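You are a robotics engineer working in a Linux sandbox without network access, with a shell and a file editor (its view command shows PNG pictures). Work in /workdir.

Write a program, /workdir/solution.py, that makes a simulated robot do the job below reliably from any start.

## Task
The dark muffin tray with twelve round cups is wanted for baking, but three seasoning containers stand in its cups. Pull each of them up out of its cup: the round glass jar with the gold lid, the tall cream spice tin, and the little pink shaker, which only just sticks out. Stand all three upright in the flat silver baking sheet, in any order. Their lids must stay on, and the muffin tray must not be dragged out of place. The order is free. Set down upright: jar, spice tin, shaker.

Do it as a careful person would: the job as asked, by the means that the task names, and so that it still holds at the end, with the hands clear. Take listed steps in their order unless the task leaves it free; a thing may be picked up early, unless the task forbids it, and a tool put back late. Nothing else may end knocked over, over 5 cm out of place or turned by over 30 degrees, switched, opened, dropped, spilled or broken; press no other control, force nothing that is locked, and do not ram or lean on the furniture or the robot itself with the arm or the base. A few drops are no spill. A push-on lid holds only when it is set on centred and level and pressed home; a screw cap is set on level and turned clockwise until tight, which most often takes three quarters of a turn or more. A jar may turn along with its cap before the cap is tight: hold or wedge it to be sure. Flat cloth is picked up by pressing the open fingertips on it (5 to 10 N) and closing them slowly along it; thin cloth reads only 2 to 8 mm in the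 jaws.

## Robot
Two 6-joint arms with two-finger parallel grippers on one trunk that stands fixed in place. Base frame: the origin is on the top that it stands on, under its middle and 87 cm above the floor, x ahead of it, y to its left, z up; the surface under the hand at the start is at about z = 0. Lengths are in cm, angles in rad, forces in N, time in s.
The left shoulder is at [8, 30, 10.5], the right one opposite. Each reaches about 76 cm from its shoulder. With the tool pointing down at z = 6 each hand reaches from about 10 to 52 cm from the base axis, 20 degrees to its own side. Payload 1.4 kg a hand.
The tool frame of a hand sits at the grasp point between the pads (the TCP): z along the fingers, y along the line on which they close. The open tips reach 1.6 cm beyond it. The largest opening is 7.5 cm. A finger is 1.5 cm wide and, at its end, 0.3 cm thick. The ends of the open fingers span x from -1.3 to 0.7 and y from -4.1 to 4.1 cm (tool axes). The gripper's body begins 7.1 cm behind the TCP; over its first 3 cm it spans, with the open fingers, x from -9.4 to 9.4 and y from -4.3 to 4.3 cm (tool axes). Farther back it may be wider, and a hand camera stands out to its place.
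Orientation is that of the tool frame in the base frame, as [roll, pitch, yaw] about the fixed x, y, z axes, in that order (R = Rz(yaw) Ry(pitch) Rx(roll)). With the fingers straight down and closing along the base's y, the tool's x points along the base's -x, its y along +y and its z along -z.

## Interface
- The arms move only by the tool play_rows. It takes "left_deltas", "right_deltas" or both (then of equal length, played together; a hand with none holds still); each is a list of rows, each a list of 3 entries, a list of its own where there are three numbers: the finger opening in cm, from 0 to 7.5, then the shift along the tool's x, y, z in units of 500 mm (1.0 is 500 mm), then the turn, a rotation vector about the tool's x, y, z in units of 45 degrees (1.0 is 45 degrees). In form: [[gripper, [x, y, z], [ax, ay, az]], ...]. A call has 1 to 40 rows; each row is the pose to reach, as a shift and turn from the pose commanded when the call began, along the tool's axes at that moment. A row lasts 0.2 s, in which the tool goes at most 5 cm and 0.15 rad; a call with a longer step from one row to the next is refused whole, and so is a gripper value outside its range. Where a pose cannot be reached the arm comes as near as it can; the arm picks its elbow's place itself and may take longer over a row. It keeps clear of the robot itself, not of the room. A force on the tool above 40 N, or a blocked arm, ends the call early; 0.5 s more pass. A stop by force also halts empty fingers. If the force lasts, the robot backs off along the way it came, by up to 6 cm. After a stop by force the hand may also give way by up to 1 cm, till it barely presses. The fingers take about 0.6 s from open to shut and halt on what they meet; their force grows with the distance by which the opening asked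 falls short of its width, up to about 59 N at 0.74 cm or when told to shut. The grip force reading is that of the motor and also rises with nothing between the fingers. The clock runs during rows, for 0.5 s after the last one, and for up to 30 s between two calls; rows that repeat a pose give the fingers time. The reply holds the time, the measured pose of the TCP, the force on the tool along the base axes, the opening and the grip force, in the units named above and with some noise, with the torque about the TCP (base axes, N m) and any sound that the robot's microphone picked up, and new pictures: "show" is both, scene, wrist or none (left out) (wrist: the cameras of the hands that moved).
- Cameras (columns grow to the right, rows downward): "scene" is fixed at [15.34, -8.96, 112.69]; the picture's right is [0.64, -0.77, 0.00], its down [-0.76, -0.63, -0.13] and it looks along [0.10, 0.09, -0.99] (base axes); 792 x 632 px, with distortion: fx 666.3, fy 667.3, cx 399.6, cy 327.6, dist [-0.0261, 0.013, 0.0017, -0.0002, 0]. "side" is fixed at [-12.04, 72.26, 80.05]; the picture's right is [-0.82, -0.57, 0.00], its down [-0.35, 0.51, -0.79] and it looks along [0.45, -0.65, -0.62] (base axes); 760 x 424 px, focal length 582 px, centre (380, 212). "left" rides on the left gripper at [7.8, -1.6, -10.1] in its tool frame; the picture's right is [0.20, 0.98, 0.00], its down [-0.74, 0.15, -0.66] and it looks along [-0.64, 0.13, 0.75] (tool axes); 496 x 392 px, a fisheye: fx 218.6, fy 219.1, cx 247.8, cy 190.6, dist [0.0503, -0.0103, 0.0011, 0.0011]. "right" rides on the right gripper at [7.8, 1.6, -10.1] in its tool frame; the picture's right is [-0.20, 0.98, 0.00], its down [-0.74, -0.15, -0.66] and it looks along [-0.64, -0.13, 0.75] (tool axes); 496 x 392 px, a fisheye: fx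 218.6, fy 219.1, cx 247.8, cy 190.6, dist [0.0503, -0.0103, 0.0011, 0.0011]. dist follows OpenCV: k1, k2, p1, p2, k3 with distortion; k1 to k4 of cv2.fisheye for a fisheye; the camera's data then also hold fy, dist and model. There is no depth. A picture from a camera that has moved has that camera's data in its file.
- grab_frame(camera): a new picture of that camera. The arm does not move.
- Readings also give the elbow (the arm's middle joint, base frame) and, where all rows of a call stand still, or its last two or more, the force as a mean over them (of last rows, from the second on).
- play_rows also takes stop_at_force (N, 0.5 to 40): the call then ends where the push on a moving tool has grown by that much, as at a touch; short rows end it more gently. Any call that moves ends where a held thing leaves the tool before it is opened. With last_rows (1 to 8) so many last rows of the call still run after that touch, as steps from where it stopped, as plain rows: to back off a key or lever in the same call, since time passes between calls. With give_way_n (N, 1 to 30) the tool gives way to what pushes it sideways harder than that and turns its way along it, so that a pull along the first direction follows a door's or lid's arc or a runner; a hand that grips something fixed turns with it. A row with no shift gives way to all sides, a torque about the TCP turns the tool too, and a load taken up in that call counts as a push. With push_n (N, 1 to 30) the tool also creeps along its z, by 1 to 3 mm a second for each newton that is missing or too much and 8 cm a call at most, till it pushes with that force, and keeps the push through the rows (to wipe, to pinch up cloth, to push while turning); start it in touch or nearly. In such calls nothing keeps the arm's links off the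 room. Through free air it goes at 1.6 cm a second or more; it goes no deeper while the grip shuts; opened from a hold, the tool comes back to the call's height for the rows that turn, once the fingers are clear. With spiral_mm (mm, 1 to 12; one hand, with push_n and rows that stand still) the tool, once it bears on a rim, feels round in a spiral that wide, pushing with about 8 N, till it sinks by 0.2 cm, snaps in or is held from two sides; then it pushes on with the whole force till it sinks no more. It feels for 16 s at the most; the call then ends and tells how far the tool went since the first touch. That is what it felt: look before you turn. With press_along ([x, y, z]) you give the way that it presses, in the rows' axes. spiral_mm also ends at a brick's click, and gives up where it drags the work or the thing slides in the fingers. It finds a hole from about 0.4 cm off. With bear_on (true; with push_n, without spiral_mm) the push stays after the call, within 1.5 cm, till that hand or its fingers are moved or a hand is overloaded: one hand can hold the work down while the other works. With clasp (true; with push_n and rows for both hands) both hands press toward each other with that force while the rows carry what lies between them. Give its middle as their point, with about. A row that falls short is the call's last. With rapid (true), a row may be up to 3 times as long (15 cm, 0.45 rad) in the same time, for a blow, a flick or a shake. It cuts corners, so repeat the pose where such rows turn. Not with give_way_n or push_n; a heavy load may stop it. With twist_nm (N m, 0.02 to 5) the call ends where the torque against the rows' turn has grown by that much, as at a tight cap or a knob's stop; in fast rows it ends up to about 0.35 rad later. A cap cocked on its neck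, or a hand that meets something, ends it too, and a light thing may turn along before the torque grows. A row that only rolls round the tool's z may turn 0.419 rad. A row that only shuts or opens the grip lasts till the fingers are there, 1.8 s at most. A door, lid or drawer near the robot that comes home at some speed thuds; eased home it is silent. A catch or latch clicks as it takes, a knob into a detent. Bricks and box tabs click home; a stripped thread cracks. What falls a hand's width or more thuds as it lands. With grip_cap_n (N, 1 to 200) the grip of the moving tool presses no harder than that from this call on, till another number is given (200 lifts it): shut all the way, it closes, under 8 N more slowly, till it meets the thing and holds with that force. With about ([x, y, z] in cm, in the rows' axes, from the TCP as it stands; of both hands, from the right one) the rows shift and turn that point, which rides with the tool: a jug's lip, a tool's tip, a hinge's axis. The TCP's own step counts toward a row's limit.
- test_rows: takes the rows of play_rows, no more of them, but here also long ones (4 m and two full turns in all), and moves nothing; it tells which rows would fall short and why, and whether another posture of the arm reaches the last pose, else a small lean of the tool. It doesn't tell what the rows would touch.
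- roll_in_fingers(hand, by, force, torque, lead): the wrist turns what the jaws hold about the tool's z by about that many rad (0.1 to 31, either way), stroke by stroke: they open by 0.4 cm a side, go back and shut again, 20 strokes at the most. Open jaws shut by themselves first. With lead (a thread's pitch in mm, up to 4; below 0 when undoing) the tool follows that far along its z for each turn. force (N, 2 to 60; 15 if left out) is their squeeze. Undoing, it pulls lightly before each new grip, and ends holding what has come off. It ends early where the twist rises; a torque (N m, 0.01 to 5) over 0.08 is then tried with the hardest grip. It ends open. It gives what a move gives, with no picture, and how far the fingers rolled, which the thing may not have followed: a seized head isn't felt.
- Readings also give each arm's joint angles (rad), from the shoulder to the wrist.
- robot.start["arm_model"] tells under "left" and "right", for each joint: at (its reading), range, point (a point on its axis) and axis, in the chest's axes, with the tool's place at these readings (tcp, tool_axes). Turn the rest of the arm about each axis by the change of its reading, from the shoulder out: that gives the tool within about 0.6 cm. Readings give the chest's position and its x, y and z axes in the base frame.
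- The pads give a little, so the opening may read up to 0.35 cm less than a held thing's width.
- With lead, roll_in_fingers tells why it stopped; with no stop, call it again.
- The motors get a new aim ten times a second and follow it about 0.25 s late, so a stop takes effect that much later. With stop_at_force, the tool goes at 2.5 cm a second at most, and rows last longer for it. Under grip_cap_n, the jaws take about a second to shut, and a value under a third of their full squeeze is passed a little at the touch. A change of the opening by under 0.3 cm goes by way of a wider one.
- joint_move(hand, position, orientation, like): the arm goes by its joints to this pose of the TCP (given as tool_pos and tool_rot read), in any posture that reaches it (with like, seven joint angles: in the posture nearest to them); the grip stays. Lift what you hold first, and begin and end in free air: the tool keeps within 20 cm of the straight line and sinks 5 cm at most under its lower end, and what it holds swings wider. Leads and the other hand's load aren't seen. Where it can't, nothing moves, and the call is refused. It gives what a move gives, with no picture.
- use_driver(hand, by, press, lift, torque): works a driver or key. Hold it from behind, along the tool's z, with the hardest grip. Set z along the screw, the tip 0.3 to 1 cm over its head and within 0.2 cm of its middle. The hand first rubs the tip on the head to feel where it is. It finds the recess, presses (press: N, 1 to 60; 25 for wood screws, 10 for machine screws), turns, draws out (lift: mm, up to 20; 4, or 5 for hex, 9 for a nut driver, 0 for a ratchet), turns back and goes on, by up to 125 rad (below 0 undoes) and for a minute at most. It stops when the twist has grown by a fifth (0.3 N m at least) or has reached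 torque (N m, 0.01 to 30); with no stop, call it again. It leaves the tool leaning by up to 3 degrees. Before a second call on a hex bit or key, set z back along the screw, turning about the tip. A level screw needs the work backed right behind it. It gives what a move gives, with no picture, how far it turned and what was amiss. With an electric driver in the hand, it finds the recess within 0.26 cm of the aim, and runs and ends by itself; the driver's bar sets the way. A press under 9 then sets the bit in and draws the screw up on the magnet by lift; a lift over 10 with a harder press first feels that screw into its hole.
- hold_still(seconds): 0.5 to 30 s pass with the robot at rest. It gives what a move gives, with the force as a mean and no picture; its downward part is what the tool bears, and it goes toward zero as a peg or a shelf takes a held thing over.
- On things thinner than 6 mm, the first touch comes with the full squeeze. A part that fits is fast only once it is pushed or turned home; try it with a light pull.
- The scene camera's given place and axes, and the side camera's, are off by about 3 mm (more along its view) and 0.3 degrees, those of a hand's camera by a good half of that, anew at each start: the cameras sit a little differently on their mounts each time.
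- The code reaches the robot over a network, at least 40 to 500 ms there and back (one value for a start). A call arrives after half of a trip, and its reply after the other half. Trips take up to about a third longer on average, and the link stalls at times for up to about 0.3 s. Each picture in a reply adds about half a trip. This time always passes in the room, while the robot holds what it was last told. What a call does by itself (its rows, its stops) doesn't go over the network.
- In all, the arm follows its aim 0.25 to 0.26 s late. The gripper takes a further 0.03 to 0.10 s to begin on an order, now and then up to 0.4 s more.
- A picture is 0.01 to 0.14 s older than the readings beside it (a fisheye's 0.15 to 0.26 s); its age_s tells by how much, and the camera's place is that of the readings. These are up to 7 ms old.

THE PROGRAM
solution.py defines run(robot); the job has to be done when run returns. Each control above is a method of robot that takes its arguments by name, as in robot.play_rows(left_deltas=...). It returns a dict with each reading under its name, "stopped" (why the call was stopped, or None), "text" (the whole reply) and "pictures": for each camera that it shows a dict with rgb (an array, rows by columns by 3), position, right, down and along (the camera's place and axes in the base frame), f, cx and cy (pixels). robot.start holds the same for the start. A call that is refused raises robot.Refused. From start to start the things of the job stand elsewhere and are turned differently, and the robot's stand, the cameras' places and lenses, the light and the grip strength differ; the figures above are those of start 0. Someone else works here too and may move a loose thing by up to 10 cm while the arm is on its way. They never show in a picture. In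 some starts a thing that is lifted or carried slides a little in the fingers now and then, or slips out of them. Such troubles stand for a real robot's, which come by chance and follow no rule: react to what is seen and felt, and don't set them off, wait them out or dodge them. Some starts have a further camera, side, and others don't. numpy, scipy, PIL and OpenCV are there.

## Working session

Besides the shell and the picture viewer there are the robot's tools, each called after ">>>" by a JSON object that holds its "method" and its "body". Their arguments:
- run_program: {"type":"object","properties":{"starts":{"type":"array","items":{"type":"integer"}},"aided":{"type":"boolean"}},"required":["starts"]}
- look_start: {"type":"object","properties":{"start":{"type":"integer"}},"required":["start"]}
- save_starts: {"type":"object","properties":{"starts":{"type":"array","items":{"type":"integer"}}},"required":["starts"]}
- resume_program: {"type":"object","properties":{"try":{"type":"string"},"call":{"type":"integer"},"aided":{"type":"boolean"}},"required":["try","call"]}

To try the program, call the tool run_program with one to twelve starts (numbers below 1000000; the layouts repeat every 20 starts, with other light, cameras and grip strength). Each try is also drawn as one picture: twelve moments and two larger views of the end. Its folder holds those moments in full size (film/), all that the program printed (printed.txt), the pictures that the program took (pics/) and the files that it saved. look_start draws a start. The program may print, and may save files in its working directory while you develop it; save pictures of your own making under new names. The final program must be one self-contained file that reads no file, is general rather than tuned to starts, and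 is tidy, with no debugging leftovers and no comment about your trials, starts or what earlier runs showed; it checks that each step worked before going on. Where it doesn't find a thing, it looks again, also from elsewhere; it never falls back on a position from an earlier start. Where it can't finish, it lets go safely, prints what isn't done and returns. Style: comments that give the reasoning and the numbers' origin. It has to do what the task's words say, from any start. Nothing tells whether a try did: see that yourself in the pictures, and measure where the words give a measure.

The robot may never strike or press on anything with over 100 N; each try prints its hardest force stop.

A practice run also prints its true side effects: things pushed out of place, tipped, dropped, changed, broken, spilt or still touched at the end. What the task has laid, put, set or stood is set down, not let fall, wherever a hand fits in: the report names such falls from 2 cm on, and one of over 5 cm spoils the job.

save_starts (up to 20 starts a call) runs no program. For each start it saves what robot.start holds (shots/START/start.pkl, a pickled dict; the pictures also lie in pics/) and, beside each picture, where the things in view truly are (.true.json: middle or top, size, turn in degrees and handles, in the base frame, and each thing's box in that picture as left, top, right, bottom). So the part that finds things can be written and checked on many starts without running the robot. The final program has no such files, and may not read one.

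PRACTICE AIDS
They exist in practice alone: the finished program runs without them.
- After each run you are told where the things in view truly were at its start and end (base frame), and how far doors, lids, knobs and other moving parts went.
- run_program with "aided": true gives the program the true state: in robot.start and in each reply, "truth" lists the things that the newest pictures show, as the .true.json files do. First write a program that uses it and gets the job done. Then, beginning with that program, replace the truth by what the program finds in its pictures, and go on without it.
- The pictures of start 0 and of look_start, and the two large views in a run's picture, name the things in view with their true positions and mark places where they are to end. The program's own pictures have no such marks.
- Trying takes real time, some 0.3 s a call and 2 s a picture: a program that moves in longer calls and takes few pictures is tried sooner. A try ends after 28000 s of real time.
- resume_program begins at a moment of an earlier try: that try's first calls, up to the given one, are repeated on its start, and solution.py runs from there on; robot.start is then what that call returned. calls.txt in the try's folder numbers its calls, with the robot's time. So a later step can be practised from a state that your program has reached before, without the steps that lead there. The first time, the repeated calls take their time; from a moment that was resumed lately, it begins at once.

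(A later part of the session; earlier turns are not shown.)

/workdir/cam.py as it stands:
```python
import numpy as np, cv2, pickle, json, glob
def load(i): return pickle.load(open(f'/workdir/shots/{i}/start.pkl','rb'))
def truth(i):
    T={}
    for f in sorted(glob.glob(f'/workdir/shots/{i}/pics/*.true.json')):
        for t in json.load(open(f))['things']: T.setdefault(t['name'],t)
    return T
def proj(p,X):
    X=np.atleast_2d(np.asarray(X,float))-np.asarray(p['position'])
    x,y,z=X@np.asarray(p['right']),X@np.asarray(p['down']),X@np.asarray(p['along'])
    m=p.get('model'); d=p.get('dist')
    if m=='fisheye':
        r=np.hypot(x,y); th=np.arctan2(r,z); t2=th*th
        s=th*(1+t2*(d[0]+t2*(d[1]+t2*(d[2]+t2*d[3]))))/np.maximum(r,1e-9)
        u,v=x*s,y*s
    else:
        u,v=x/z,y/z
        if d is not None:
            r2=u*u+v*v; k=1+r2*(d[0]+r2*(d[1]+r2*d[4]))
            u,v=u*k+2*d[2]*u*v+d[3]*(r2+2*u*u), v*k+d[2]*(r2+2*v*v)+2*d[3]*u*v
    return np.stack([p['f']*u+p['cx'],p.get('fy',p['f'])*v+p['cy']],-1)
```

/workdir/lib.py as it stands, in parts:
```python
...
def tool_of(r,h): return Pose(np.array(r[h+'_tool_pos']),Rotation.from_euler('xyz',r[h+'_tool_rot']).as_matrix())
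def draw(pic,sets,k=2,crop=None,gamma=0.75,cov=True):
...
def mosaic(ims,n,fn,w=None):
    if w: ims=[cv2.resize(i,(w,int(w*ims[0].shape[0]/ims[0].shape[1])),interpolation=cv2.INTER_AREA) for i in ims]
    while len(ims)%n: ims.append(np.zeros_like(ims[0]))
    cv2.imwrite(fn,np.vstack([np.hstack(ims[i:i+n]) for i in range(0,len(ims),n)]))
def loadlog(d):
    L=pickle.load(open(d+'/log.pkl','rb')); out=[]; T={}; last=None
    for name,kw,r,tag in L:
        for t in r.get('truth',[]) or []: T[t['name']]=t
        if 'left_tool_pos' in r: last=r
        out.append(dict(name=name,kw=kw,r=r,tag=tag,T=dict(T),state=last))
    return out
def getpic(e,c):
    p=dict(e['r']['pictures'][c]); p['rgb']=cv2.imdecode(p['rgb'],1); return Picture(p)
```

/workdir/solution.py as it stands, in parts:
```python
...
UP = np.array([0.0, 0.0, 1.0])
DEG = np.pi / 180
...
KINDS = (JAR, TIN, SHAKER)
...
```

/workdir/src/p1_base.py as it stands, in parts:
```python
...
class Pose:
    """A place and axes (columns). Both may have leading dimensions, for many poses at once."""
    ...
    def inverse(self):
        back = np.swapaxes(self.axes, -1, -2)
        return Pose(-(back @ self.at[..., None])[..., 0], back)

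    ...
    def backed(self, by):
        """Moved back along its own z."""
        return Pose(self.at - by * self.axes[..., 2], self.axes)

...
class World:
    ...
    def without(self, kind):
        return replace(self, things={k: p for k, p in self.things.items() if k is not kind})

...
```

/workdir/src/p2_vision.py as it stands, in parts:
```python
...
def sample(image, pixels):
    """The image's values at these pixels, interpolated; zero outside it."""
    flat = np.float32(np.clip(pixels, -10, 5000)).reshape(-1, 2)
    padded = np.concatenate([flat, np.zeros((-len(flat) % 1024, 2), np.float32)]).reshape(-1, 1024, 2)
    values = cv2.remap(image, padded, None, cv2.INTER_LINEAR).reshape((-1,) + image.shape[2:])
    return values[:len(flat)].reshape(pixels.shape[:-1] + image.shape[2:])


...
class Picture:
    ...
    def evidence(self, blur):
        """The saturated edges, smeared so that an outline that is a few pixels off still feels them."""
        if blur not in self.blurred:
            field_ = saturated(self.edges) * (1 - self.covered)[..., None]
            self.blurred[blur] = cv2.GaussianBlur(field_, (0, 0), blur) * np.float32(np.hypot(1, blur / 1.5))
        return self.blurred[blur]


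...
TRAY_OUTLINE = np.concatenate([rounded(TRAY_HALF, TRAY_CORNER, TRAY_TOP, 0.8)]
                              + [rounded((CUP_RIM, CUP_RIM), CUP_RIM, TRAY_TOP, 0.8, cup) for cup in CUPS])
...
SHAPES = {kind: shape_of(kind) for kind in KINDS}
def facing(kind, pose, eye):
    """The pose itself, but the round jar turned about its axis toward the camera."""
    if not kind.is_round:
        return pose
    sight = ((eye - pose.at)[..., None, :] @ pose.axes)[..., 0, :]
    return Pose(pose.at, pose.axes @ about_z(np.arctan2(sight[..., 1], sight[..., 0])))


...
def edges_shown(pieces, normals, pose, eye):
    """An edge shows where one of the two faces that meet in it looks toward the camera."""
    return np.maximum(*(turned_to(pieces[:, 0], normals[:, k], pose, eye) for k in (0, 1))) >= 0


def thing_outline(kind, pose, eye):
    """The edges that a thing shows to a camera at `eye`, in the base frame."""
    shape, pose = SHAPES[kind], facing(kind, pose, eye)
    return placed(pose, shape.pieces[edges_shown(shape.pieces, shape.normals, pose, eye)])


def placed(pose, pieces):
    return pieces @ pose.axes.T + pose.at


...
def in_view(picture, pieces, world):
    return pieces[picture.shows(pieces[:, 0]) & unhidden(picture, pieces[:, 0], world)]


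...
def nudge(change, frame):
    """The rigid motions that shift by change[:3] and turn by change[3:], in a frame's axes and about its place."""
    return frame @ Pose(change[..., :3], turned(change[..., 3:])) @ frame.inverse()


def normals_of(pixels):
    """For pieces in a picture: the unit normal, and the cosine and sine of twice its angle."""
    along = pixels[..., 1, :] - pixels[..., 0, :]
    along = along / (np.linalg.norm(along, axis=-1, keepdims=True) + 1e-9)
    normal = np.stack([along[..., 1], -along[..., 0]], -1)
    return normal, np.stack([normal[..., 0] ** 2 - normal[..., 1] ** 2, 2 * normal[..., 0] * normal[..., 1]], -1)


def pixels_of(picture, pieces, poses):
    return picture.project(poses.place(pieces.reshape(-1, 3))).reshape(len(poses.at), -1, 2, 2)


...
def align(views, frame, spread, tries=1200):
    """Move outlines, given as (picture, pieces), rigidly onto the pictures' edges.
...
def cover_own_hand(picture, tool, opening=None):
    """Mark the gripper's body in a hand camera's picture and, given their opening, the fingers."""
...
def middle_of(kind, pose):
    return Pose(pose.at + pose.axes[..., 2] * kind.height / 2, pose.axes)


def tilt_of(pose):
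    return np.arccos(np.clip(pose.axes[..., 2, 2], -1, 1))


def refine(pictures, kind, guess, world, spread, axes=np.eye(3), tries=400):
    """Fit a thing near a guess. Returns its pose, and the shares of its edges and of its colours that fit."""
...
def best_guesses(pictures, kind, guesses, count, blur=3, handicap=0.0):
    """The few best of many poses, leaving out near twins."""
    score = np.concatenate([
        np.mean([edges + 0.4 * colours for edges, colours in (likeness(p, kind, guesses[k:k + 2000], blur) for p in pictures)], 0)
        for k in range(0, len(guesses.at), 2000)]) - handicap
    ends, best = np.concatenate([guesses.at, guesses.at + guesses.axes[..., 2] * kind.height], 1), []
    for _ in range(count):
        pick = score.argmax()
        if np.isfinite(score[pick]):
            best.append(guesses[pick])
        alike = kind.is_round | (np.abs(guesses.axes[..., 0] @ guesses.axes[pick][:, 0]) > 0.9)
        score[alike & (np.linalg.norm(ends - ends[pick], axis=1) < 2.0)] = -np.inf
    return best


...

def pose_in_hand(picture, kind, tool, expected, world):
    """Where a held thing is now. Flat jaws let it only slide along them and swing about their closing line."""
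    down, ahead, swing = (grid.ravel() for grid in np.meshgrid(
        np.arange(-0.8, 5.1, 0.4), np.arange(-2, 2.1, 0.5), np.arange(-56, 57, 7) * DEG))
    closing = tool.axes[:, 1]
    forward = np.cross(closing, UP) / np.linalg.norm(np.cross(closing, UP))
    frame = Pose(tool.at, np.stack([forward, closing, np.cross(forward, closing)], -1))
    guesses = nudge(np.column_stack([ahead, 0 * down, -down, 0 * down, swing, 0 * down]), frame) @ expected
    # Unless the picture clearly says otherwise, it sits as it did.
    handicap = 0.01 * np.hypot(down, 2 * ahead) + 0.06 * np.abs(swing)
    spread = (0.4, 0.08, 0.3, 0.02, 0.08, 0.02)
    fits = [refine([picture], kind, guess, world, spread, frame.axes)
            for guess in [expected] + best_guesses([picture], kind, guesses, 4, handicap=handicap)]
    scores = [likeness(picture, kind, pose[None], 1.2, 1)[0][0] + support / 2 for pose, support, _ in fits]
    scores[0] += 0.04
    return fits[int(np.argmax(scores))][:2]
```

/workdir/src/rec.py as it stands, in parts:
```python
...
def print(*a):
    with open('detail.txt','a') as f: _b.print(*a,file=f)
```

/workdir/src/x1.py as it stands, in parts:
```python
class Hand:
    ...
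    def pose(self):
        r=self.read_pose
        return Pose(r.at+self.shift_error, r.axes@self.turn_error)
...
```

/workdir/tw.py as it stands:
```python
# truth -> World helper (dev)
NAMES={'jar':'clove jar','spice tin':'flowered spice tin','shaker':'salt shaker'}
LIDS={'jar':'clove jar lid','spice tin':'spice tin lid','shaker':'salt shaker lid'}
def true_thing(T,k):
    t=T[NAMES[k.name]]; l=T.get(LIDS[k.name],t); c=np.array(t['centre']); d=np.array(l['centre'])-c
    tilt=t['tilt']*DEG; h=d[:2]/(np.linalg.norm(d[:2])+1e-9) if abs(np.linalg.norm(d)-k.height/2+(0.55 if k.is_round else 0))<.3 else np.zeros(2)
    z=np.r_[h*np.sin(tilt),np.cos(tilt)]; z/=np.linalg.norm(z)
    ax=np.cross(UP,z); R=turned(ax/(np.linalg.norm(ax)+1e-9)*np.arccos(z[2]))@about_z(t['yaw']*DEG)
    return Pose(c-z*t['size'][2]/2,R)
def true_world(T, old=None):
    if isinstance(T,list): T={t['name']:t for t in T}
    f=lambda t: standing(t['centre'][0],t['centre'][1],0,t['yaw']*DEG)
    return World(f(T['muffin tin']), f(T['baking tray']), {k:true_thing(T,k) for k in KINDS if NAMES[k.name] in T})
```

View /workdir/v/a.png

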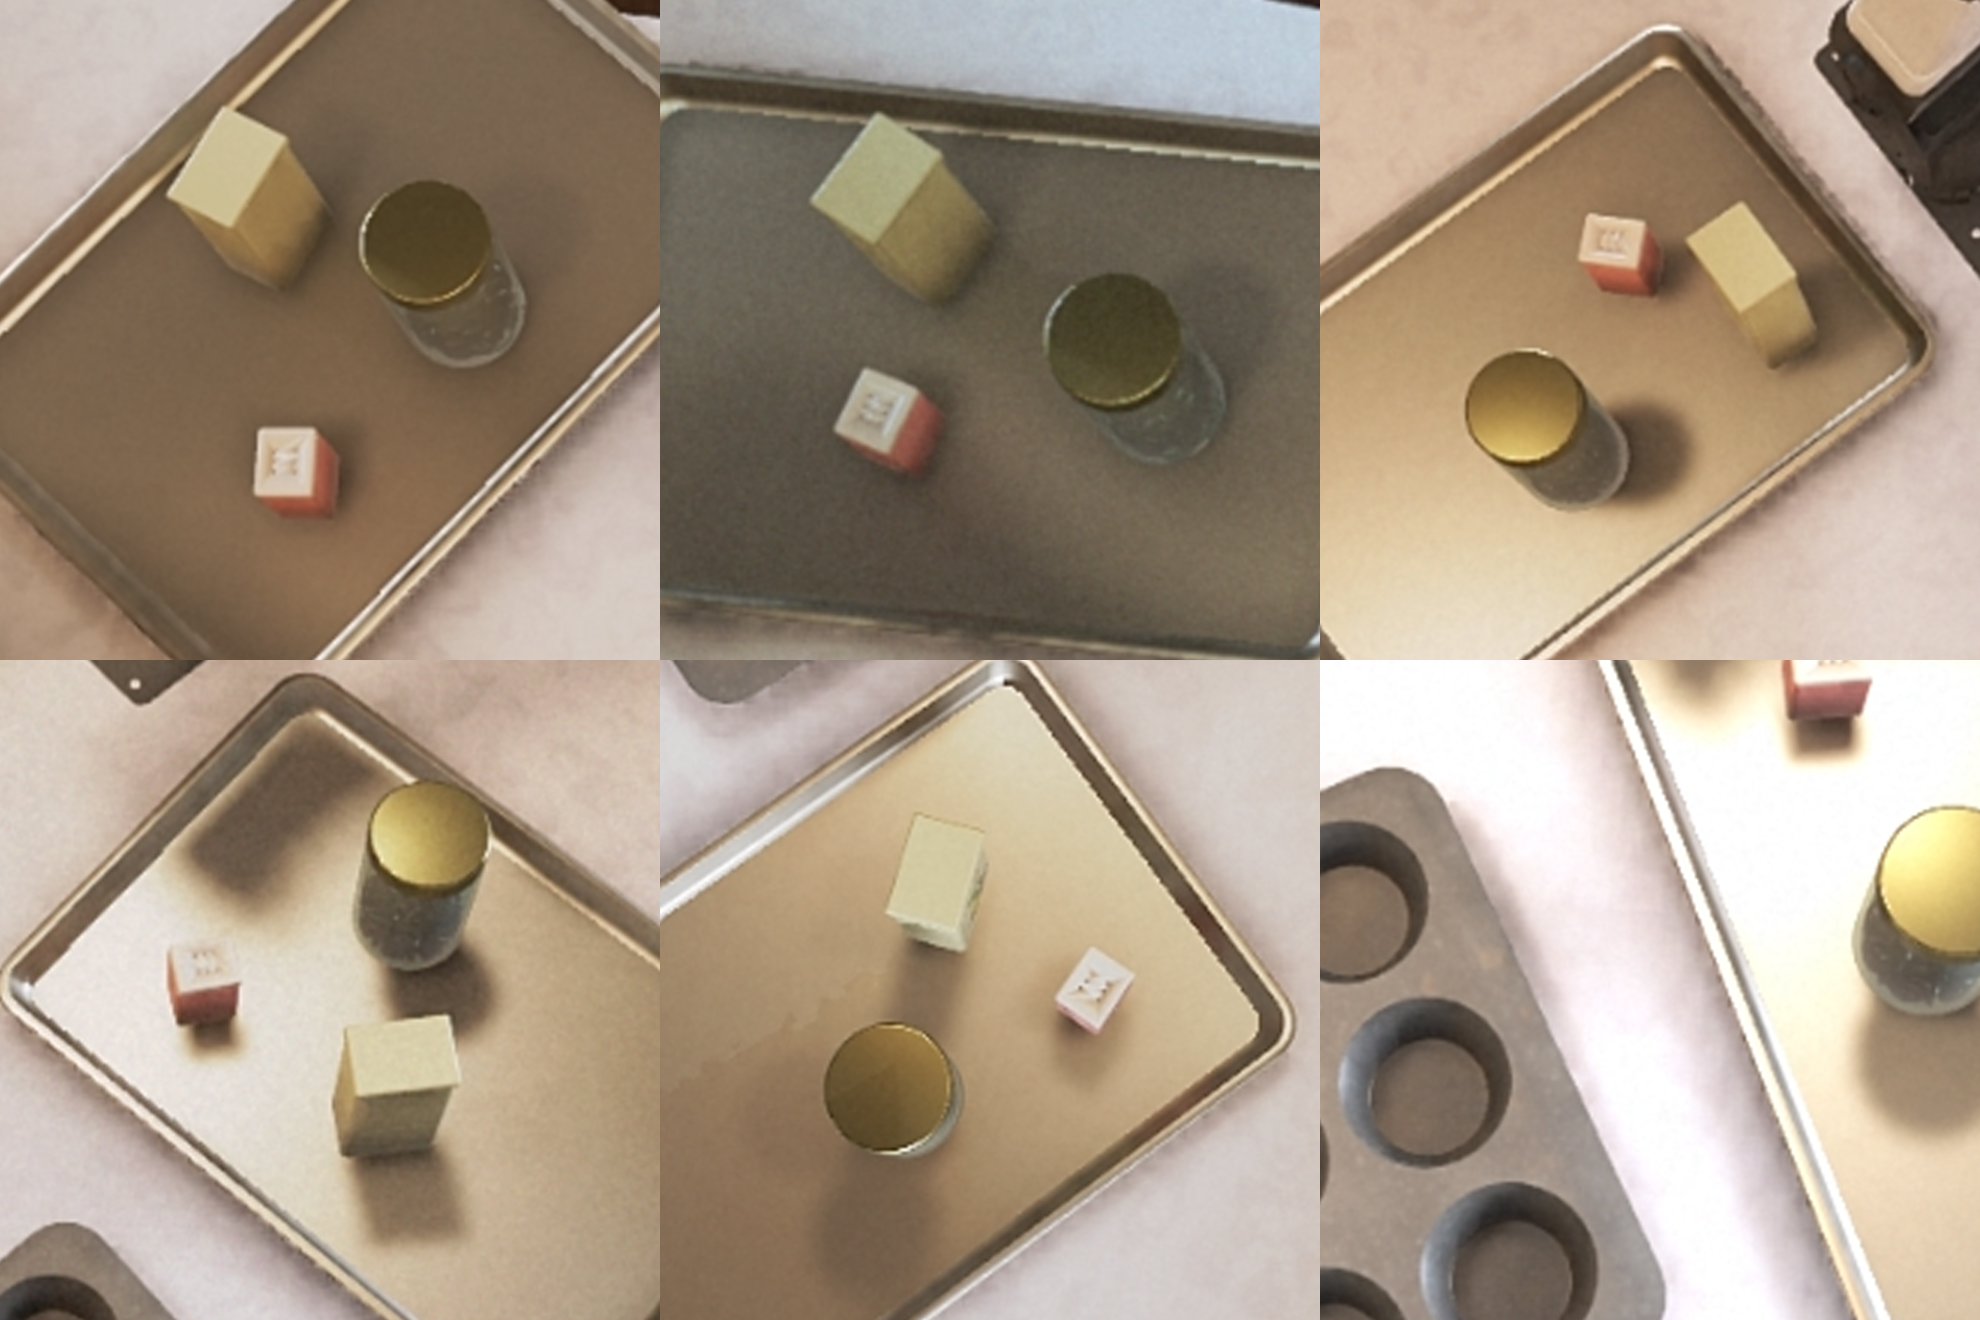

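```bash
cd /workdir; cat > t_ih.py <<'EOF'
from lib import *
np.set_printoptions(suppress=True,linewidth=200)
ims=[]
for d in sorted(glob.glob(sys.argv[1])):
    L=loadlog(d); o=d[9:]; held=None
    for e in L:
        if e['name']!='grab_frame' or e['kw']['camera'] in('scene','side'): continue
        h=e['kw']['camera']; tool=tool_of(e['state'],h); tw=true_world(e['T'])
        if e['tag'] not in('in','grip','lift','carry','above'): continue
        pic=getpic(e,h); cover_own_hand(pic,tool,e['state'][h+'_opening'])
        if e['tag']=='in':
            m=align([(pic,in_view(pic,placed(tw.tray,TRAY_OUTLINE),tw))],tool,[.6,.6,.6,.05,.05,.05])
            true=m.motion.inverse()@tool; E=tool.inverse()@true
            k=min(KINDS,key=lambda k:np.linalg.norm(tw.things[k].at[:2]-true.at[:2])); held=true.inverse()@tw.things[k]
            pic.pose=m.motion.inverse()@pic.pose
            p,s,c=refine([pic],k,tw.things[k],tw,(.3,.3,.1,.03,.03,.06))
            o+='\n  %-4s in %s s%.2f'%(k.name[:3],np.round(middle_of(k,p).at-middle_of(k,tw.things[k]).at,1),s)
            continue
        true=tool@E; pic.pose=true@tool.inverse()@pic.pose
        t0=time.time(); p,s=pose_in_hand(pic,k,true,true@held,tw); t=tw.things[k]
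        new=true.inverse()@p; ch=np.linalg.norm(middle_of(k,new).at-middle_of(k,held).at); held=new
        o+=' | %s ch%.1f dz%+.1f tilt %2d/%2d s%.2f'%(e['tag'][:2],ch,p.at[2]-t.at[2],tilt_of(p)/DEG,tilt_of(t)/DEG,s)
        if e['tag']=='carry': ims.append(draw(pic,[(in_view(pic,thing_outline(k,p,pic.pose.at),tw.without(k)),(0,0,255))],1))
    print(o)
mosaic(ims[:16],4,'v/a.png')
EOF
time python3 t_ih.py 'runs/00[34]*'
```

```text
start0
  sha  in [-0.2  0.  -0. ] s0.97 | gr ch1.8 dz-0.5 tilt 28/ 0 s0.88 | li ch0.5 dz-0.4 tilt 26/ 0 s0.83 | ca ch0.4 dz-0.5 tilt 13/ 1 s0.94 | ab ch0.1 dz-0.4 tilt 13/ 1 s0.97
  jar  in [-0.5 -0.6  0.2] s0.63 | gr ch1.3 dz-0.4 tilt  5/ 2 s0.31 | li ch0.4 dz-0.5 tilt  4/ 2 s0.39 | ca ch0.2 dz-0.9 tilt  4/ 3 s0.39 | ab ch1.1 dz+0.1 tilt  5/ 3 s0.43
  spi  in [0.3 0.  0.1] s0.72 | gr ch0.3 dz-0.0 tilt  3/ 0 s0.70 | li ch0.1 dz+0.1 tilt  1/ 0 s0.61 | ca ch0.2 dz+0.8 tilt  1/ 1 s0.89 | ab ch0.3 dz+0.8 tilt  2/ 0 s0.98
start1
  jar  in [ 0.1 -0.  -0.1] s0.76 | gr ch0.2 dz-0.1 tilt  4/ 2 s0.81 | li ch0.0 dz-0.0 tilt  5/ 2 s0.81 | ca ch0.3 dz-0.4 tilt  3/ 1 s0.62 | ab ch0.1 dz-0.3 tilt  2/ 1 s0.59
  sha  in [ 0.2 -0.   0.1] s0.70 | gr ch1.2 dz-0.4 tilt 49/ 0 s0.83 | li ch0.3 dz-0.3 tilt 43/ 0 s0.87 | ca ch1.5 dz-1.4 tilt 43/ 1 s0.75 | ab ch0.5 dz-1.4 tilt 24/ 2 s0.85
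  spi  in [0.5 0.  0.1] s0.81 | gr ch0.6 dz+0.1 tilt  1/ 0 s0.74 | li ch0.1 dz+0.0 tilt  2/ 0 s1.00 | ca ch0.6 dz+0.1 tilt  5/ 2 s0.77 | ab ch0.1 dz+0.1 tilt  5/ 2 s0.87
start10
  spi  in [0.3 0.  0.1] s0.88 | gr ch0.3 dz+0.0 tilt  0/ 0 s0.78 | li ch0.2 dz-0.1 tilt  1/ 0 s0.84 | ca ch5.1 dz-2.5 tilt 57/ 1 s0.81 | ab ch3.4 dz-4.4 tilt 58/ 1 s0.77
  jar  in [ 0.1  0.  -0.1] s0.74 | gr ch0.2 dz-0.2 tilt  3/ 2 s0.85 | li ch0.0 dz-0.1 tilt  3/ 2 s0.79 | ca ch0.4 dz+0.3 tilt  0/ 2 s0.64 | ab ch0.4 dz+0.1 tilt  3/ 2 s0.70
  sha  in [ 0.1 -0.1  0. ] s0.73 | gr ch1.6 dz+0.4 tilt  9/ 0 s0.61 | li ch1.4 dz-0.8 tilt 17/ 0 s0.56 | ca ch0.2 dz-0.7 tilt 19/ 2 s0.90 | ab ch0.1 dz-0.7 tilt 18/ 2 s0.83
start11
  spi  in [0.1 0.1 0.2] s0.94 | gr ch0.3 dz+0.2 tilt  0/ 0 s0.93 | li ch0.1 dz+0.3 tilt  1/ 0 s0.94 | ca ch1.4 dz+0.1 tilt  8/ 0 s0.91 | ab ch0.1 dz+0.0 tilt  7/ 1 s0.86
  sha  in [ 0.1 -0.2  0.1] s0.86 | gr ch1.7 dz-0.8 tilt 34/ 0 s0.93 | li ch0.9 dz-0.3 tilt 32/ 0 s0.85 | ca ch0.1 dz-0.4 tilt 32/ 2 s0.83 | ab ch0.0 dz-0.4 tilt 32/ 2 s0.78
  jar  in [ 0.1  0.1 -0.1] s0.56 | gr ch0.2 dz-0.1 tilt  2/ 2 s0.63 | li ch0.0 dz-0.0 tilt  3/ 2 s0.71 | ca ch0.8 dz+0.5 tilt  3/ 3 s0.80 | ab ch0.0 dz+0.5 tilt  2/ 2 s0.58
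start13
  spi  in [0.1 0.1 0.2] s0.79 | gr ch0.3 dz+0.2 tilt  0/ 0 s0.88 | li ch0.1 dz+0.1 tilt  1/ 0 s0.80 | ca ch0.1 dz+0.4 tilt  1/ 0 s0.88 | ab ch0.1 dz+0.4 tilt  1/ 0 s0.71
  jar  in [ 0.  -0.1 -0. ] s0.79 | gr ch0.4 dz+0.0 tilt  2/ 1 s0.92 | li ch0.1 dz+0.0 tilt  2/ 1 s0.92 | ca ch0.6 dz-0.4 tilt  3/ 2 s0.67 | ab ch0.0 dz-0.4 tilt  3/ 2 s0.70
  sha  in [0.2 0.1 0.1] s0.70 | gr ch0.2 dz+0.0 tilt  1/ 0 s0.96 | li ch0.1 dz+0.0 tilt  1/ 0 s0.92 | ca ch2.1 dz-0.8 tilt 20/ 1 s0.82 | ab ch0.1 dz-0.9 tilt 20/ 0 s0.83
start2
  spi  in [ 0.2 -0.1  0.1] s0.84 | gr ch0.3 dz-0.1 tilt  3/ 0 s0.74 | li ch0.6 dz-0.4 tilt  1/ 0 s0.78 | ca ch0.4 dz+0.4 tilt  2/ 2 s0.75 | ab ch1.5 dz-0.4 tilt 16/ 2 s0.78
  jar  in [ 0.1 -0.1 -0.1] s0.76 | gr ch0.3 dz-0.1 tilt  2/ 1 s0.68 | li ch1.9 dz-0.0 tilt 15/12 s0.83 | ca ch0.1 dz+1.1 tilt 13/11 s0.72 | ab ch0.0 dz+0.9 tilt  8/ 6 s0.75
  sha  in [ 0.2 -0.   0. ] s0.59 | gr ch1.6 dz-0.3 tilt 45/ 0 s0.70 | li ch1.8 dz-2.0 tilt 40/ 0 s0.62 | ca ch0.6 dz-1.5 tilt 48/ 0 s0.86 | ab ch0.2 dz-1.4 tilt 48/ 0 s0.92
start3
  jar  in [ 0.   0.  -0.1] s0.72 | gr ch0.2 dz-0.0 tilt  2/ 2 s0.84 | li ch0.1 dz+0.1 tilt  2/ 2 s0.83 | ca ch0.4 dz+0.1 tilt  6/ 4 s0.67 | ab ch0.0 dz+0.1 tilt  5/ 4 s0.72
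  sha  in [ 0.2 -0.   0.1] s0.83 | gr ch0.1 dz-0.2 tilt  5/ 0 s0.63 | li ch0.4 dz+0.1 tilt  4/ 0 s0.87 | ca ch0.1 dz-0.4 tilt  1/ 4 s0.96 | ab ch0.1 dz-0.4 tilt  1/ 4 s1.00
  spi  in [ 0.2 -0.   0.1] s0.85 | gr ch0.2 dz+0.0 tilt  2/ 0 s0.76 | li ch0.1 dz+0.0 tilt  2/ 0 s0.76 | ca ch1.8 dz-1.7 tilt 19/ 3 s0.72 | ab ch0.1 dz-1.7 tilt 19/ 4 s0.86
start4
  jar  in [ 0.1 -0.  -0.1] s0.74 | gr ch0.1 dz-0.1 tilt  3/ 1 s0.86 | li ch0.0 dz+0.0 tilt  4/ 2 s0.87 | ca ch0.5 dz-0.3 tilt  3/ 3 s0.63 | ab ch0.1 dz-0.3 tilt  2/ 3 s0.61
  spi  in [ 0.4 -0.  -0. ] s0.53 | gr ch0.3 dz-0.0 tilt  1/ 0 s0.63 | li ch2.7 dz+0.1 tilt 36/35 s0.71 | ca ch1.8 dz+4.2 tilt 62/75 s0.43
  sha  in [0.3 0.1 0.1] s0.69 | gr ch0.4 dz+0.3 tilt  2/ 0 s0.93 | li ch1.1 dz+0.1 tilt  1/ 8 s0.86 | ca ch2.8 dz-1.1 tilt 56/12 s0.79 | ab ch0.1 dz-1.0 tilt 55/12 s0.85
start5
  sha  in [ 0.2 -0.2  0.1] s0.61 | gr ch0.7 dz-0.2 tilt 35/ 0 s0.88 | li ch0.2 dz-0.1 tilt 33/ 0 s0.74 | ca ch0.2 dz-0.9 tilt 33/ 2 s0.72 | ab ch0.0 dz-0.9 tilt 32/ 3 s0.79
  jar  in [0.  1.2 0.1] s0.38 | gr ch1.1 dz+0.0 tilt 11/ 1 s0.64 | li ch0.2 dz+2.1 tilt  9/ 7 s0.55 | ca ch1.7 dz-0.4 tilt  5/ 7 s0.65 | ab ch0.4 dz-0.5 tilt 10/ 6 s0.62
  spi  in [0.2 0.2 0.2] s0.82 | gr ch5.1 dz-2.9 tilt 52/ 0 s0.71 | li ch2.5 dz-4.5 tilt 52/ 0 s0.73 | ca ch0.3 dz-3.3 tilt 50/ 0 s0.77 | ab ch0.3 dz-3.8 tilt 47/ 0 s0.62
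start6
  jar  in [ 0.1  0.  -0.1] s0.75 | gr ch0.1 dz-0.1 tilt  2/ 1 s0.87 | li ch0.1 dz+0.0 tilt  4/ 2 s0.82 | ca ch0.6 dz-0.3 tilt  2/ 2 s0.62 | ab ch0.1 dz-0.3 tilt  2/ 2 s0.61
  spi  in [0.3 0.  0.1] s0.76 | gr ch0.6 dz-0.2 tilt  3/ 0 s0.83 | li ch4.9 dz-2.0 tilt 61/ 0 s0.78 | ca ch0.3 dz-1.9 tilt 60/ 0 s0.80 | ab ch0.1 dz-2.0 tilt 59/ 1 s0.82
  sha  in [ 0.1 -0.   0.1] s0.71 | gr ch0.2 dz+0.0 tilt  0/ 0 s0.75 | li ch0.1 dz+0.1 tilt  3/ 0 s0.88 | ca ch0.1 dz-0.3 tilt  1/ 1 s0.86 | ab ch0.0 dz-0.3 tilt  1/ 0 s0.90
start7
  jar  in [ 0.  -0.  -0.1] s0.80 | gr ch0.2 dz-0.2 tilt  3/ 1 s0.87 | li ch0.0 dz-0.1 tilt  5/ 2 s0.85 | ca ch0.5 dz-0.6 tilt  2/ 2 s0.70 | ab ch0.0 dz-0.6 tilt  2/ 2 s0.74
  spi  in [0.3 0.  0.1] s0.68 | gr ch0.8 dz-0.3 tilt  6/ 0 s0.82 | li ch0.0 dz-0.4 tilt  4/ 0 s0.79 | ca ch4.8 dz-2.1 tilt 56/ 0 s0.74 | ab ch0.9 dz-2.6 tilt 56/ 0 s0.70
  sha  in [0.2 0.  0.1] s0.67 | gr ch0.3 dz+0.2 tilt  2/ 0 s0.85 | li ch2.5 dz-1.3 tilt 43/ 0 s0.82 | ca ch0.2 dz-2.0 tilt 42/ 1 s0.87 | ab ch0.1 dz-2.0 tilt 40/ 1 s0.83
start8
  spi  in [0.3 0.  0.1] s0.73 | gr ch0.1 dz+0.1 tilt  0/ 0 s0.67 | li ch2.0 dz-0.7 tilt 28/ 0 s0.47 | ca ch0.1 dz+0.3 tilt 28/ 2 s0.53 | ab ch0.1 dz+0.2 tilt 27/ 2 s0.58
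  jar  in [ 0.   0.1 -0.1] s0.74 | gr ch0.2 dz+0.0 tilt  2/ 2 s0.85 | li ch0.0 dz+0.2 tilt  2/ 2 s0.84 | ca ch0.8 dz-0.6 tilt  2/ 3 s0.69 | ab ch0.1 dz-0.5 tilt  2/ 3 s0.59
  sha  in [ 0.1 -0.   0.1] s0.85 | gr ch0.3 dz+0.1 tilt  0/ 0 s1.00 | li ch2.5 dz-1.2 tilt 43/ 0 s0.92 | ca ch0.1 dz-1.7 tilt 43/ 1 s0.74 | ab ch0.1 dz-1.7 tilt 43/ 2 s0.71
start9
  jar  in [-0.   0.  -0.1] s0.80 | gr ch0.3 dz-0.2 tilt  2/ 2 s0.80 | li ch0.0 dz+0.1 tilt  1/ 1 s0.80 | ca ch0.2 dz-0.5 tilt  4/ 2 s0.63 | ab ch0.2 dz-0.3 tilt  5/ 1 s0.65
  sha  in [ 0.3 -0.1  0. ] s0.78 | gr ch3.1 dz-1.4 tilt 47/ 0 s0.76 | li ch1.5 dz-2.1 tilt 43/ 0 s0.60 | ca ch0.9 dz-1.1 tilt 56/ 2 s0.85 | ab ch4.2 dz-5.6 tilt 40/ 3 s0.56
  spi  in [0.3 0.  0.1] s0.79 | gr ch0.3 dz+0.1 tilt  0/ 0 s0.95 | li ch0.1 dz+0.1 tilt  1/ 0 s0.81 | ca ch0.2 dz+1.3 tilt  0/ 2 s0.88 | ab ch0.1 dz+1.3 tilt  1/ 3 s0.70
real	0m40.286s
user	0m39.440s
sys	0m1.064s
```

View /workdir/v/a.png

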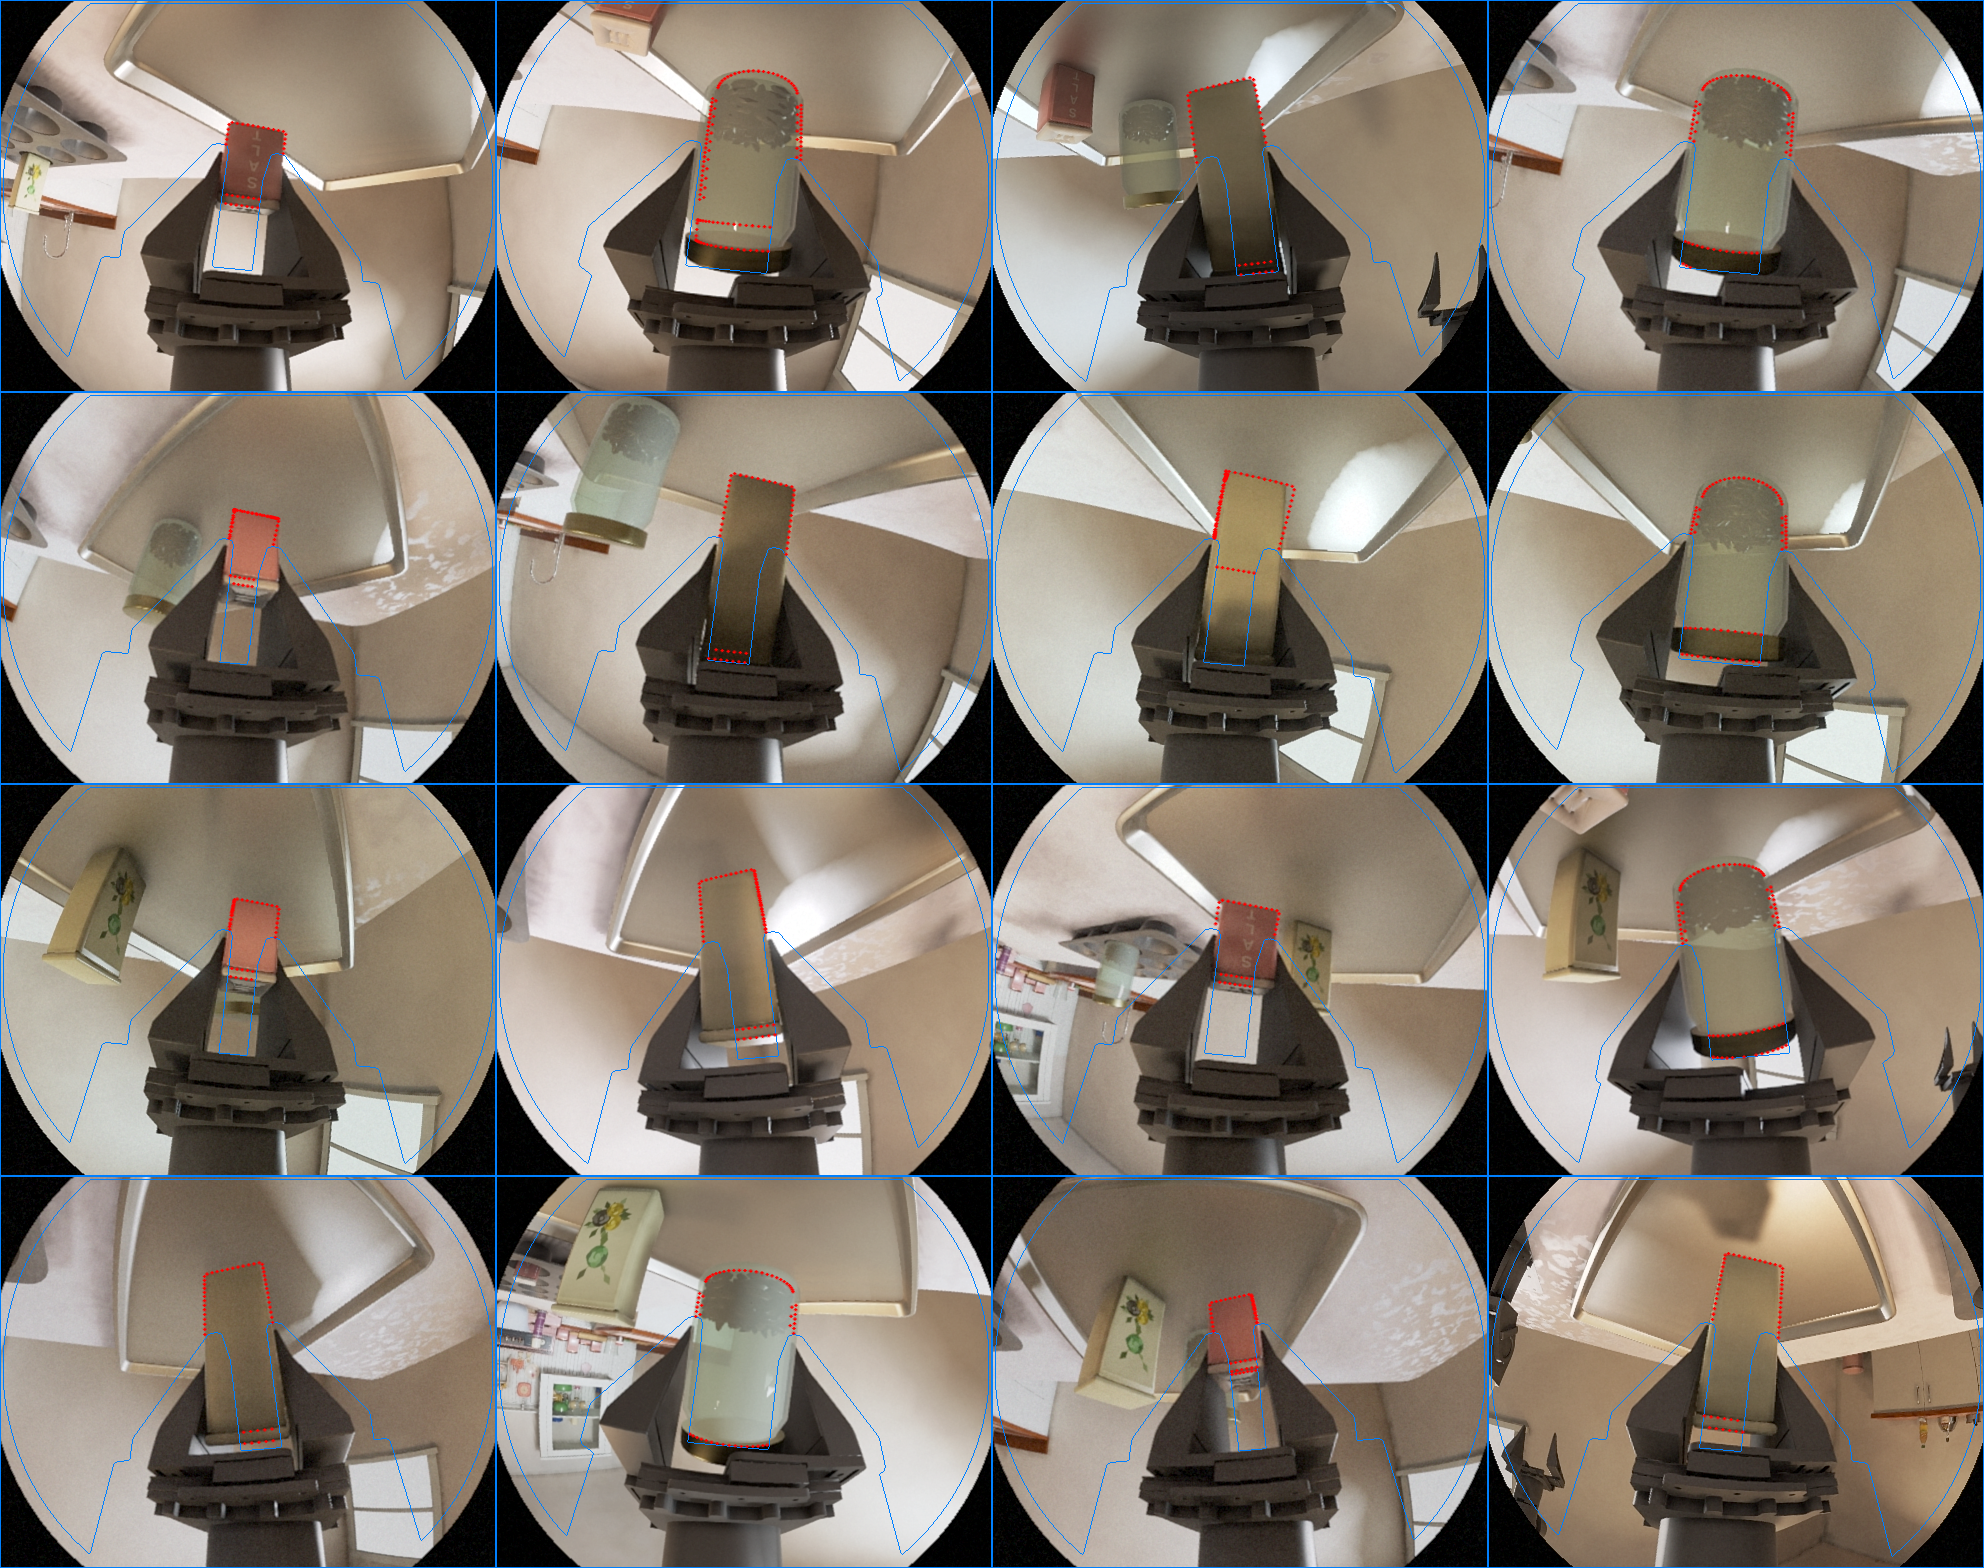

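```bash
cd /workdir; python3 - <<'EOF'
s=open('src/p2_vision.py').read()
a=s.index('def pose_in_hand')
new='''def explained(picture, kind, poses, blur, stride=1):
    """For many poses of a thing: the pixels of edge that its outline finds, less a share for those it misses."""
    shape, eye = SHAPES[kind], picture.pose.at
    poses = facing(kind, poses, eye)
    pieces = shape.pieces[::stride]
    pixels = pixels_of(picture, pieces, poses)
    length = np.linalg.norm(pixels[:, :, 1] - pixels[:, :, 0], axis=-1) * stride * 15
    length *= edges_shown(pieces, shape.normals[::stride], poses, eye) * (sample(1 - picture.covered, pixels[:, :, 0]) > 0)
    return (length * ((sample(picture.evidence(blur), pixels[:, :, 0]) * normals_of(pixels)[1]).sum(-1) - BASE)).sum(1)

BASE = 0.35

def pose_in_hand(picture, kind, tool, expected, world):
    """Where a held thing is now. Flat jaws let it only slide along them and swing about their closing line."""
    down, ahead, swing = (grid.ravel() for grid in np.meshgrid(
        np.arange(-0.6, 4.1, 0.3), np.arange(-1.5, 1.6, 0.5), np.arange(-56, 57, 7) * DEG))
    closing = tool.axes[:, 1]
    forward = np.cross(closing, UP) / np.linalg.norm(np.cross(closing, UP))
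    frame = Pose(tool.backed(-0.8).at, np.stack([forward, closing, np.cross(forward, closing)], -1))
    guesses = nudge(np.column_stack([ahead, 0 * down, -down, 0 * down, swing, 0 * down]), frame) @ expected
    score = explained(picture, kind, guesses, 3, 2)
    spread = (0.25, 0.08, 0.2, 0.015, 0.05, 0.015)
    fits = [refine([picture], kind, guess, world, spread, frame.axes)[0]
            for guess in [expected] + best_of(kind, guesses, score, 5)]
    scores = np.array([explained(picture, kind, pose[None], 0.8)[0] for pose in fits])
    return fits, scores
'''
s=s[:a]+new
s=s.replace('''        for k in range(0, len(guesses.at), 2000)]) - handicap
    ends, best''','''        for k in range(0, len(guesses.at), 2000)]) - handicap
    return best_of(kind, guesses, score, count)


def best_of(kind, guesses, score, count):
    ends, best''').replace("ends[pick], axis=1) < 2.0","ends[pick], axis=1) < 1.2")
open('src/p2_vision.py','w').write(s)
EOF
cat > t_ih.py <<'EOF'
from lib import *
np.set_printoptions(suppress=True,linewidth=200)
ims=[]
for d in sorted(glob.glob(sys.argv[1])):
    L=loadlog(d); held=None
    for e in L:
        if e['name']!='grab_frame' or e['kw']['camera'] in('scene','side'): continue
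        h=e['kw']['camera']; tool=tool_of(e['state'],h); tw=true_world(e['T'])
        if e['tag'] not in('in','grip','lift','carry'): continue
        pic=getpic(e,h); cover_own_hand(pic,tool,e['state'][h+'_opening'] if e['tag']=='in' else None)
        if e['tag']=='in':
            m=align([(pic,in_view(pic,placed(tw.tray,TRAY_OUTLINE),tw))],tool,[.6,.6,.6,.05,.05,.05])
            true=m.motion.inverse()@tool; E=tool.inverse()@true
            k=min(KINDS,key=lambda k:np.linalg.norm(tw.things[k].at[:2]-true.at[:2])); held=true.inverse()@tw.things[k]
            held.at[1]-=middle_of(k,held).at[1]
            print('\n%-7s %-3s'%(d[9:],k.name[:3]),end='')
            continue
        true=tool@E; pic.pose=true@tool.inverse()@pic.pose
        fits,sc=pose_in_hand(pic,k,true,true@held,tw); t=tw.things[k]; p=fits[sc.argmax()]
        new=true.inverse()@p; ch=np.linalg.norm(middle_of(k,new).at-middle_of(k,held).at)
        if e['tag']=='grip': held=true.inverse()@fits[0]
        print(' | %s ch%.1f tilt %2d %2d/%2d s%3d %3d'%(e['tag'][:2],ch,tilt_of(fits[0])/DEG,tilt_of(p)/DEG,tilt_of(t)/DEG,sc[0],sc.max()),end='')
        if abs(tilt_of(p)-tilt_of(t))>8*DEG: ims.append(draw(pic,[(in_view(pic,thing_outline(k,q,pic.pose.at),tw.without(k)),c) for q,c in((p,(0,0,255)),(fits[0],(0,255,0)))],2)[80:640,250:750])
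mosaic(ims[:12],4,'v/a.png')
EOF
time python3 t_ih.py 'runs/00[34]*'
```

```text
start0  sha | gr ch0.6 tilt  6  2/ 0 s-27  65 | li ch0.5 tilt  9  0/ 0 s116 193 | ca ch0.5 tilt 10  0/ 1 s 63 154
start0  jar | gr ch0.3 tilt  4  6/ 2 s273 275 | li ch0.1 tilt  5  5/ 2 s250 250 | ca ch0.1 tilt  4  4/ 3 s275 275
start0  spi | gr ch0.3 tilt  0  0/ 0 s157 180 | li ch4.4 tilt  0 61/ 0 s203 224 | ca ch0.3 tilt  1  1/ 1 s204 204
start1  jar | gr ch0.2 tilt  3  4/ 2 s259 261 | li ch0.1 tilt  3  5/ 2 s217 219 | ca ch0.2 tilt  3  2/ 1 s206 207
start1  sha | gr ch0.4 tilt  1 49/ 0 s112 122 | li ch0.1 tilt  1  1/ 0 s198 198 | ca ch0.2 tilt  1  1/ 1 s215 215
start1  spi | gr ch0.7 tilt  0  1/ 0 s144 152 | li ch0.4 tilt  0  0/ 0 s162 162 | ca ch0.2 tilt  3  7/ 2 s166 167
start10 spi | gr ch0.3 tilt  0  0/ 0 s173 174 | li ch0.1 tilt  0  0/ 0 s165 165 | ca ch0.0 tilt  0  0/ 1 s230 230
start10 jar | gr ch0.1 tilt  2  2/ 2 s317 317 | li ch0.0 tilt  2  2/ 2 s292 292 | ca ch0.1 tilt  3  3/ 2 s269 269
start10 sha | gr ch0.9 tilt  0 56/ 0 s 80 118 | li ch0.1 tilt  0  0/ 0 s173 173 | ca ch0.1 tilt  0  0/ 2 s258 258
start11 spi | gr ch0.4 tilt  0  1/ 0 s374 374 | li ch0.0 tilt  0  1/ 0 s365 368 | ca ch0.7 tilt  2  1/ 0 s357 360
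start11 sha | gr ch0.3 tilt  0  0/ 0 s 91  91 | li ch0.2 tilt  0  0/ 0 s235 235 | ca ch0.9 tilt  1 33/ 2 s151 158
start11 jar | gr ch0.1 tilt  1  2/ 2 s181 182 | li ch0.0 tilt  2  2/ 2 s167 167 | ca ch0.4 tilt  1  1/ 3 s213 213
start13 spi | gr ch0.3 tilt  0  0/ 0 s253 253 | li ch0.0 tilt  0  0/ 0 s259 304 | ca ch0.1 tilt  0  0/ 0 s247 302
start13 jar | gr ch0.4 tilt  2  2/ 1 s262 262 | li ch0.1 tilt  2  2/ 1 s247 247 | ca ch0.1 tilt  3  3/ 2 s222 222
start13 sha | gr ch1.2 tilt  1 16/ 0 s107 135 | li ch0.1 tilt  1  1/ 0 s211 211 | ca ch0.2 tilt  2  2/ 1 s173 173
start2  spi | gr ch0.2 tilt  1  1/ 0 s222 222 | li ch0.1 tilt  1  1/ 0 s221 221 | ca ch0.6 tilt  2  2/ 2 s274 274
start2  jar | gr ch0.3 tilt  2  2/ 1 s248 251 | li ch2.0 tilt  4 14/12 s-49 283 | ca ch2.0 tilt  3 12/11 s-24 258
start2  sha | gr ch2.0 tilt  2 42/ 0 s138 143 | li ch0.1 tilt  3  3/ 0 s223 223 | ca ch0.0 tilt  2  2/ 0 s231 231
start3  jar | gr ch0.1 tilt  3  3/ 2 s217 217 | li ch0.1 tilt  3  3/ 2 s205 205 | ca ch0.0 tilt  3  3/ 4 s182 182
start3  sha | gr ch0.5 tilt  0 55/ 0 s 93 116 | li ch0.1 tilt  2  2/ 0 s202 202 | ca ch0.2 tilt  1  1/ 4 s237 237
start3  spi | gr ch0.2 tilt  2  3/ 0 s203 203 | li ch0.0 tilt  2  2/ 0 s226 226 | ca ch0.0 tilt  2  2/ 3 s207 207
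start4  jar | gr ch0.1 tilt  2  4/ 1 s280 285 | li ch0.1 tilt  2  4/ 2 s235 247 | ca ch0.0 tilt  3  4/ 3 s266 269
start4  spi | gr ch0.2 tilt  1  1/ 0 s143 143 | li ch2.7 tilt  1 36/35 s-95 242 | ca ch3.1 tilt  0 60/75 s-179 -52
start4  sha | gr ch0.6 tilt  1  3/ 0 s104 107 | li ch1.1 tilt  1  7/ 8 s 36 170 | ca ch1.4 tilt  4  8/12 s 40 222
start5  sha | gr ch0.2 tilt  0 12/ 0 s121 131 | li ch0.1 tilt  0  0/ 0 s186 186 | ca ch0.2 tilt  0  0/ 2 s143 143
start5  jar | gr ch1.3 tilt  2  4/ 1 s 54 268 | li ch0.8 tilt  4  4/ 7 s220 220 | ca ch2.0 tilt  4  5/ 7 s-11 164
start5  spi | gr ch0.7 tilt  2  0/ 0 s140 150 | li ch0.3 tilt  2  0/ 0 s124 173 | ca ch0.1 tilt  0  0/ 0 s229 229
start6  jar | gr ch0.2 tilt  2  1/ 1 s262 263 | li ch0.0 tilt  2  2/ 2 s221 221 | ca ch0.0 tilt  2  2/ 2 s209 209
start6  spi | gr ch0.1 tilt  0  0/ 0 s175 175 | li ch0.1 tilt  1  1/ 0 s183 183 | ca ch0.2 tilt  0  0/ 0 s172 174
start6  sha | gr ch0.2 tilt  0  3/ 0 s123 124 | li ch0.1 tilt  2  2/ 0 s193 193 | ca ch0.2 tilt  2  2/ 1 s225 225
start7  jar | gr ch0.2 tilt  3  3/ 1 s303 305 | li ch0.0 tilt  3  3/ 2 s294 294 | ca ch0.1 tilt  3  3/ 2 s268 268
start7  spi | gr ch0.1 tilt  0  0/ 0 s172 172 | li ch0.8 tilt  0  3/ 0 s169 194 | ca ch0.7 tilt  1  2/ 0 s137 180
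start7  sha | gr ch0.4 tilt  0  0/ 0 s149 150 | li ch0.0 tilt  1  1/ 0 s250 250 | ca ch1.4 tilt  2 46/ 1 s178 183
start8  spi | gr ch0.0 tilt  0  0/ 0 s118 118 | li ch0.0 tilt  0  0/ 0 s128 128 | ca ch0.1 tilt  0  0/ 2 s161 161
start8  jar | gr ch0.1 tilt  2  2/ 2 s303 303 | li ch0.0 tilt  3  3/ 2 s268 268 | ca ch0.7 tilt  3  3/ 3 s204 230
start8  sha | gr ch1.2 tilt  0 15/ 0 s133 156 | li ch0.2 tilt  1  1/ 0 s228 228 | ca ch0.2 tilt  1  1/ 1 s250 250
start9  jar | gr ch0.4 tilt  1  2/ 2 s215 235 | li ch0.0 tilt  1  1/ 1 s228 228 | ca ch0.5 tilt  2  2/ 2 s270 270
start9  sha | gr ch0.9 tilt  3  3/ 0 s164 192 | li ch0.0 tilt  4  4/ 0 s255 255 | ca ch0.3 tilt  0  0/ 2 s182 182
start9  spi | gr ch0.3 tilt  1  1/ 0 s220 220 | li ch0.1 tilt  1  1/ 0 s210 210 | ca ch0.3 tilt  0  0/ 2 s226 226
real	0m43.026s
user	0m41.522s
sys	0m1.587s
```

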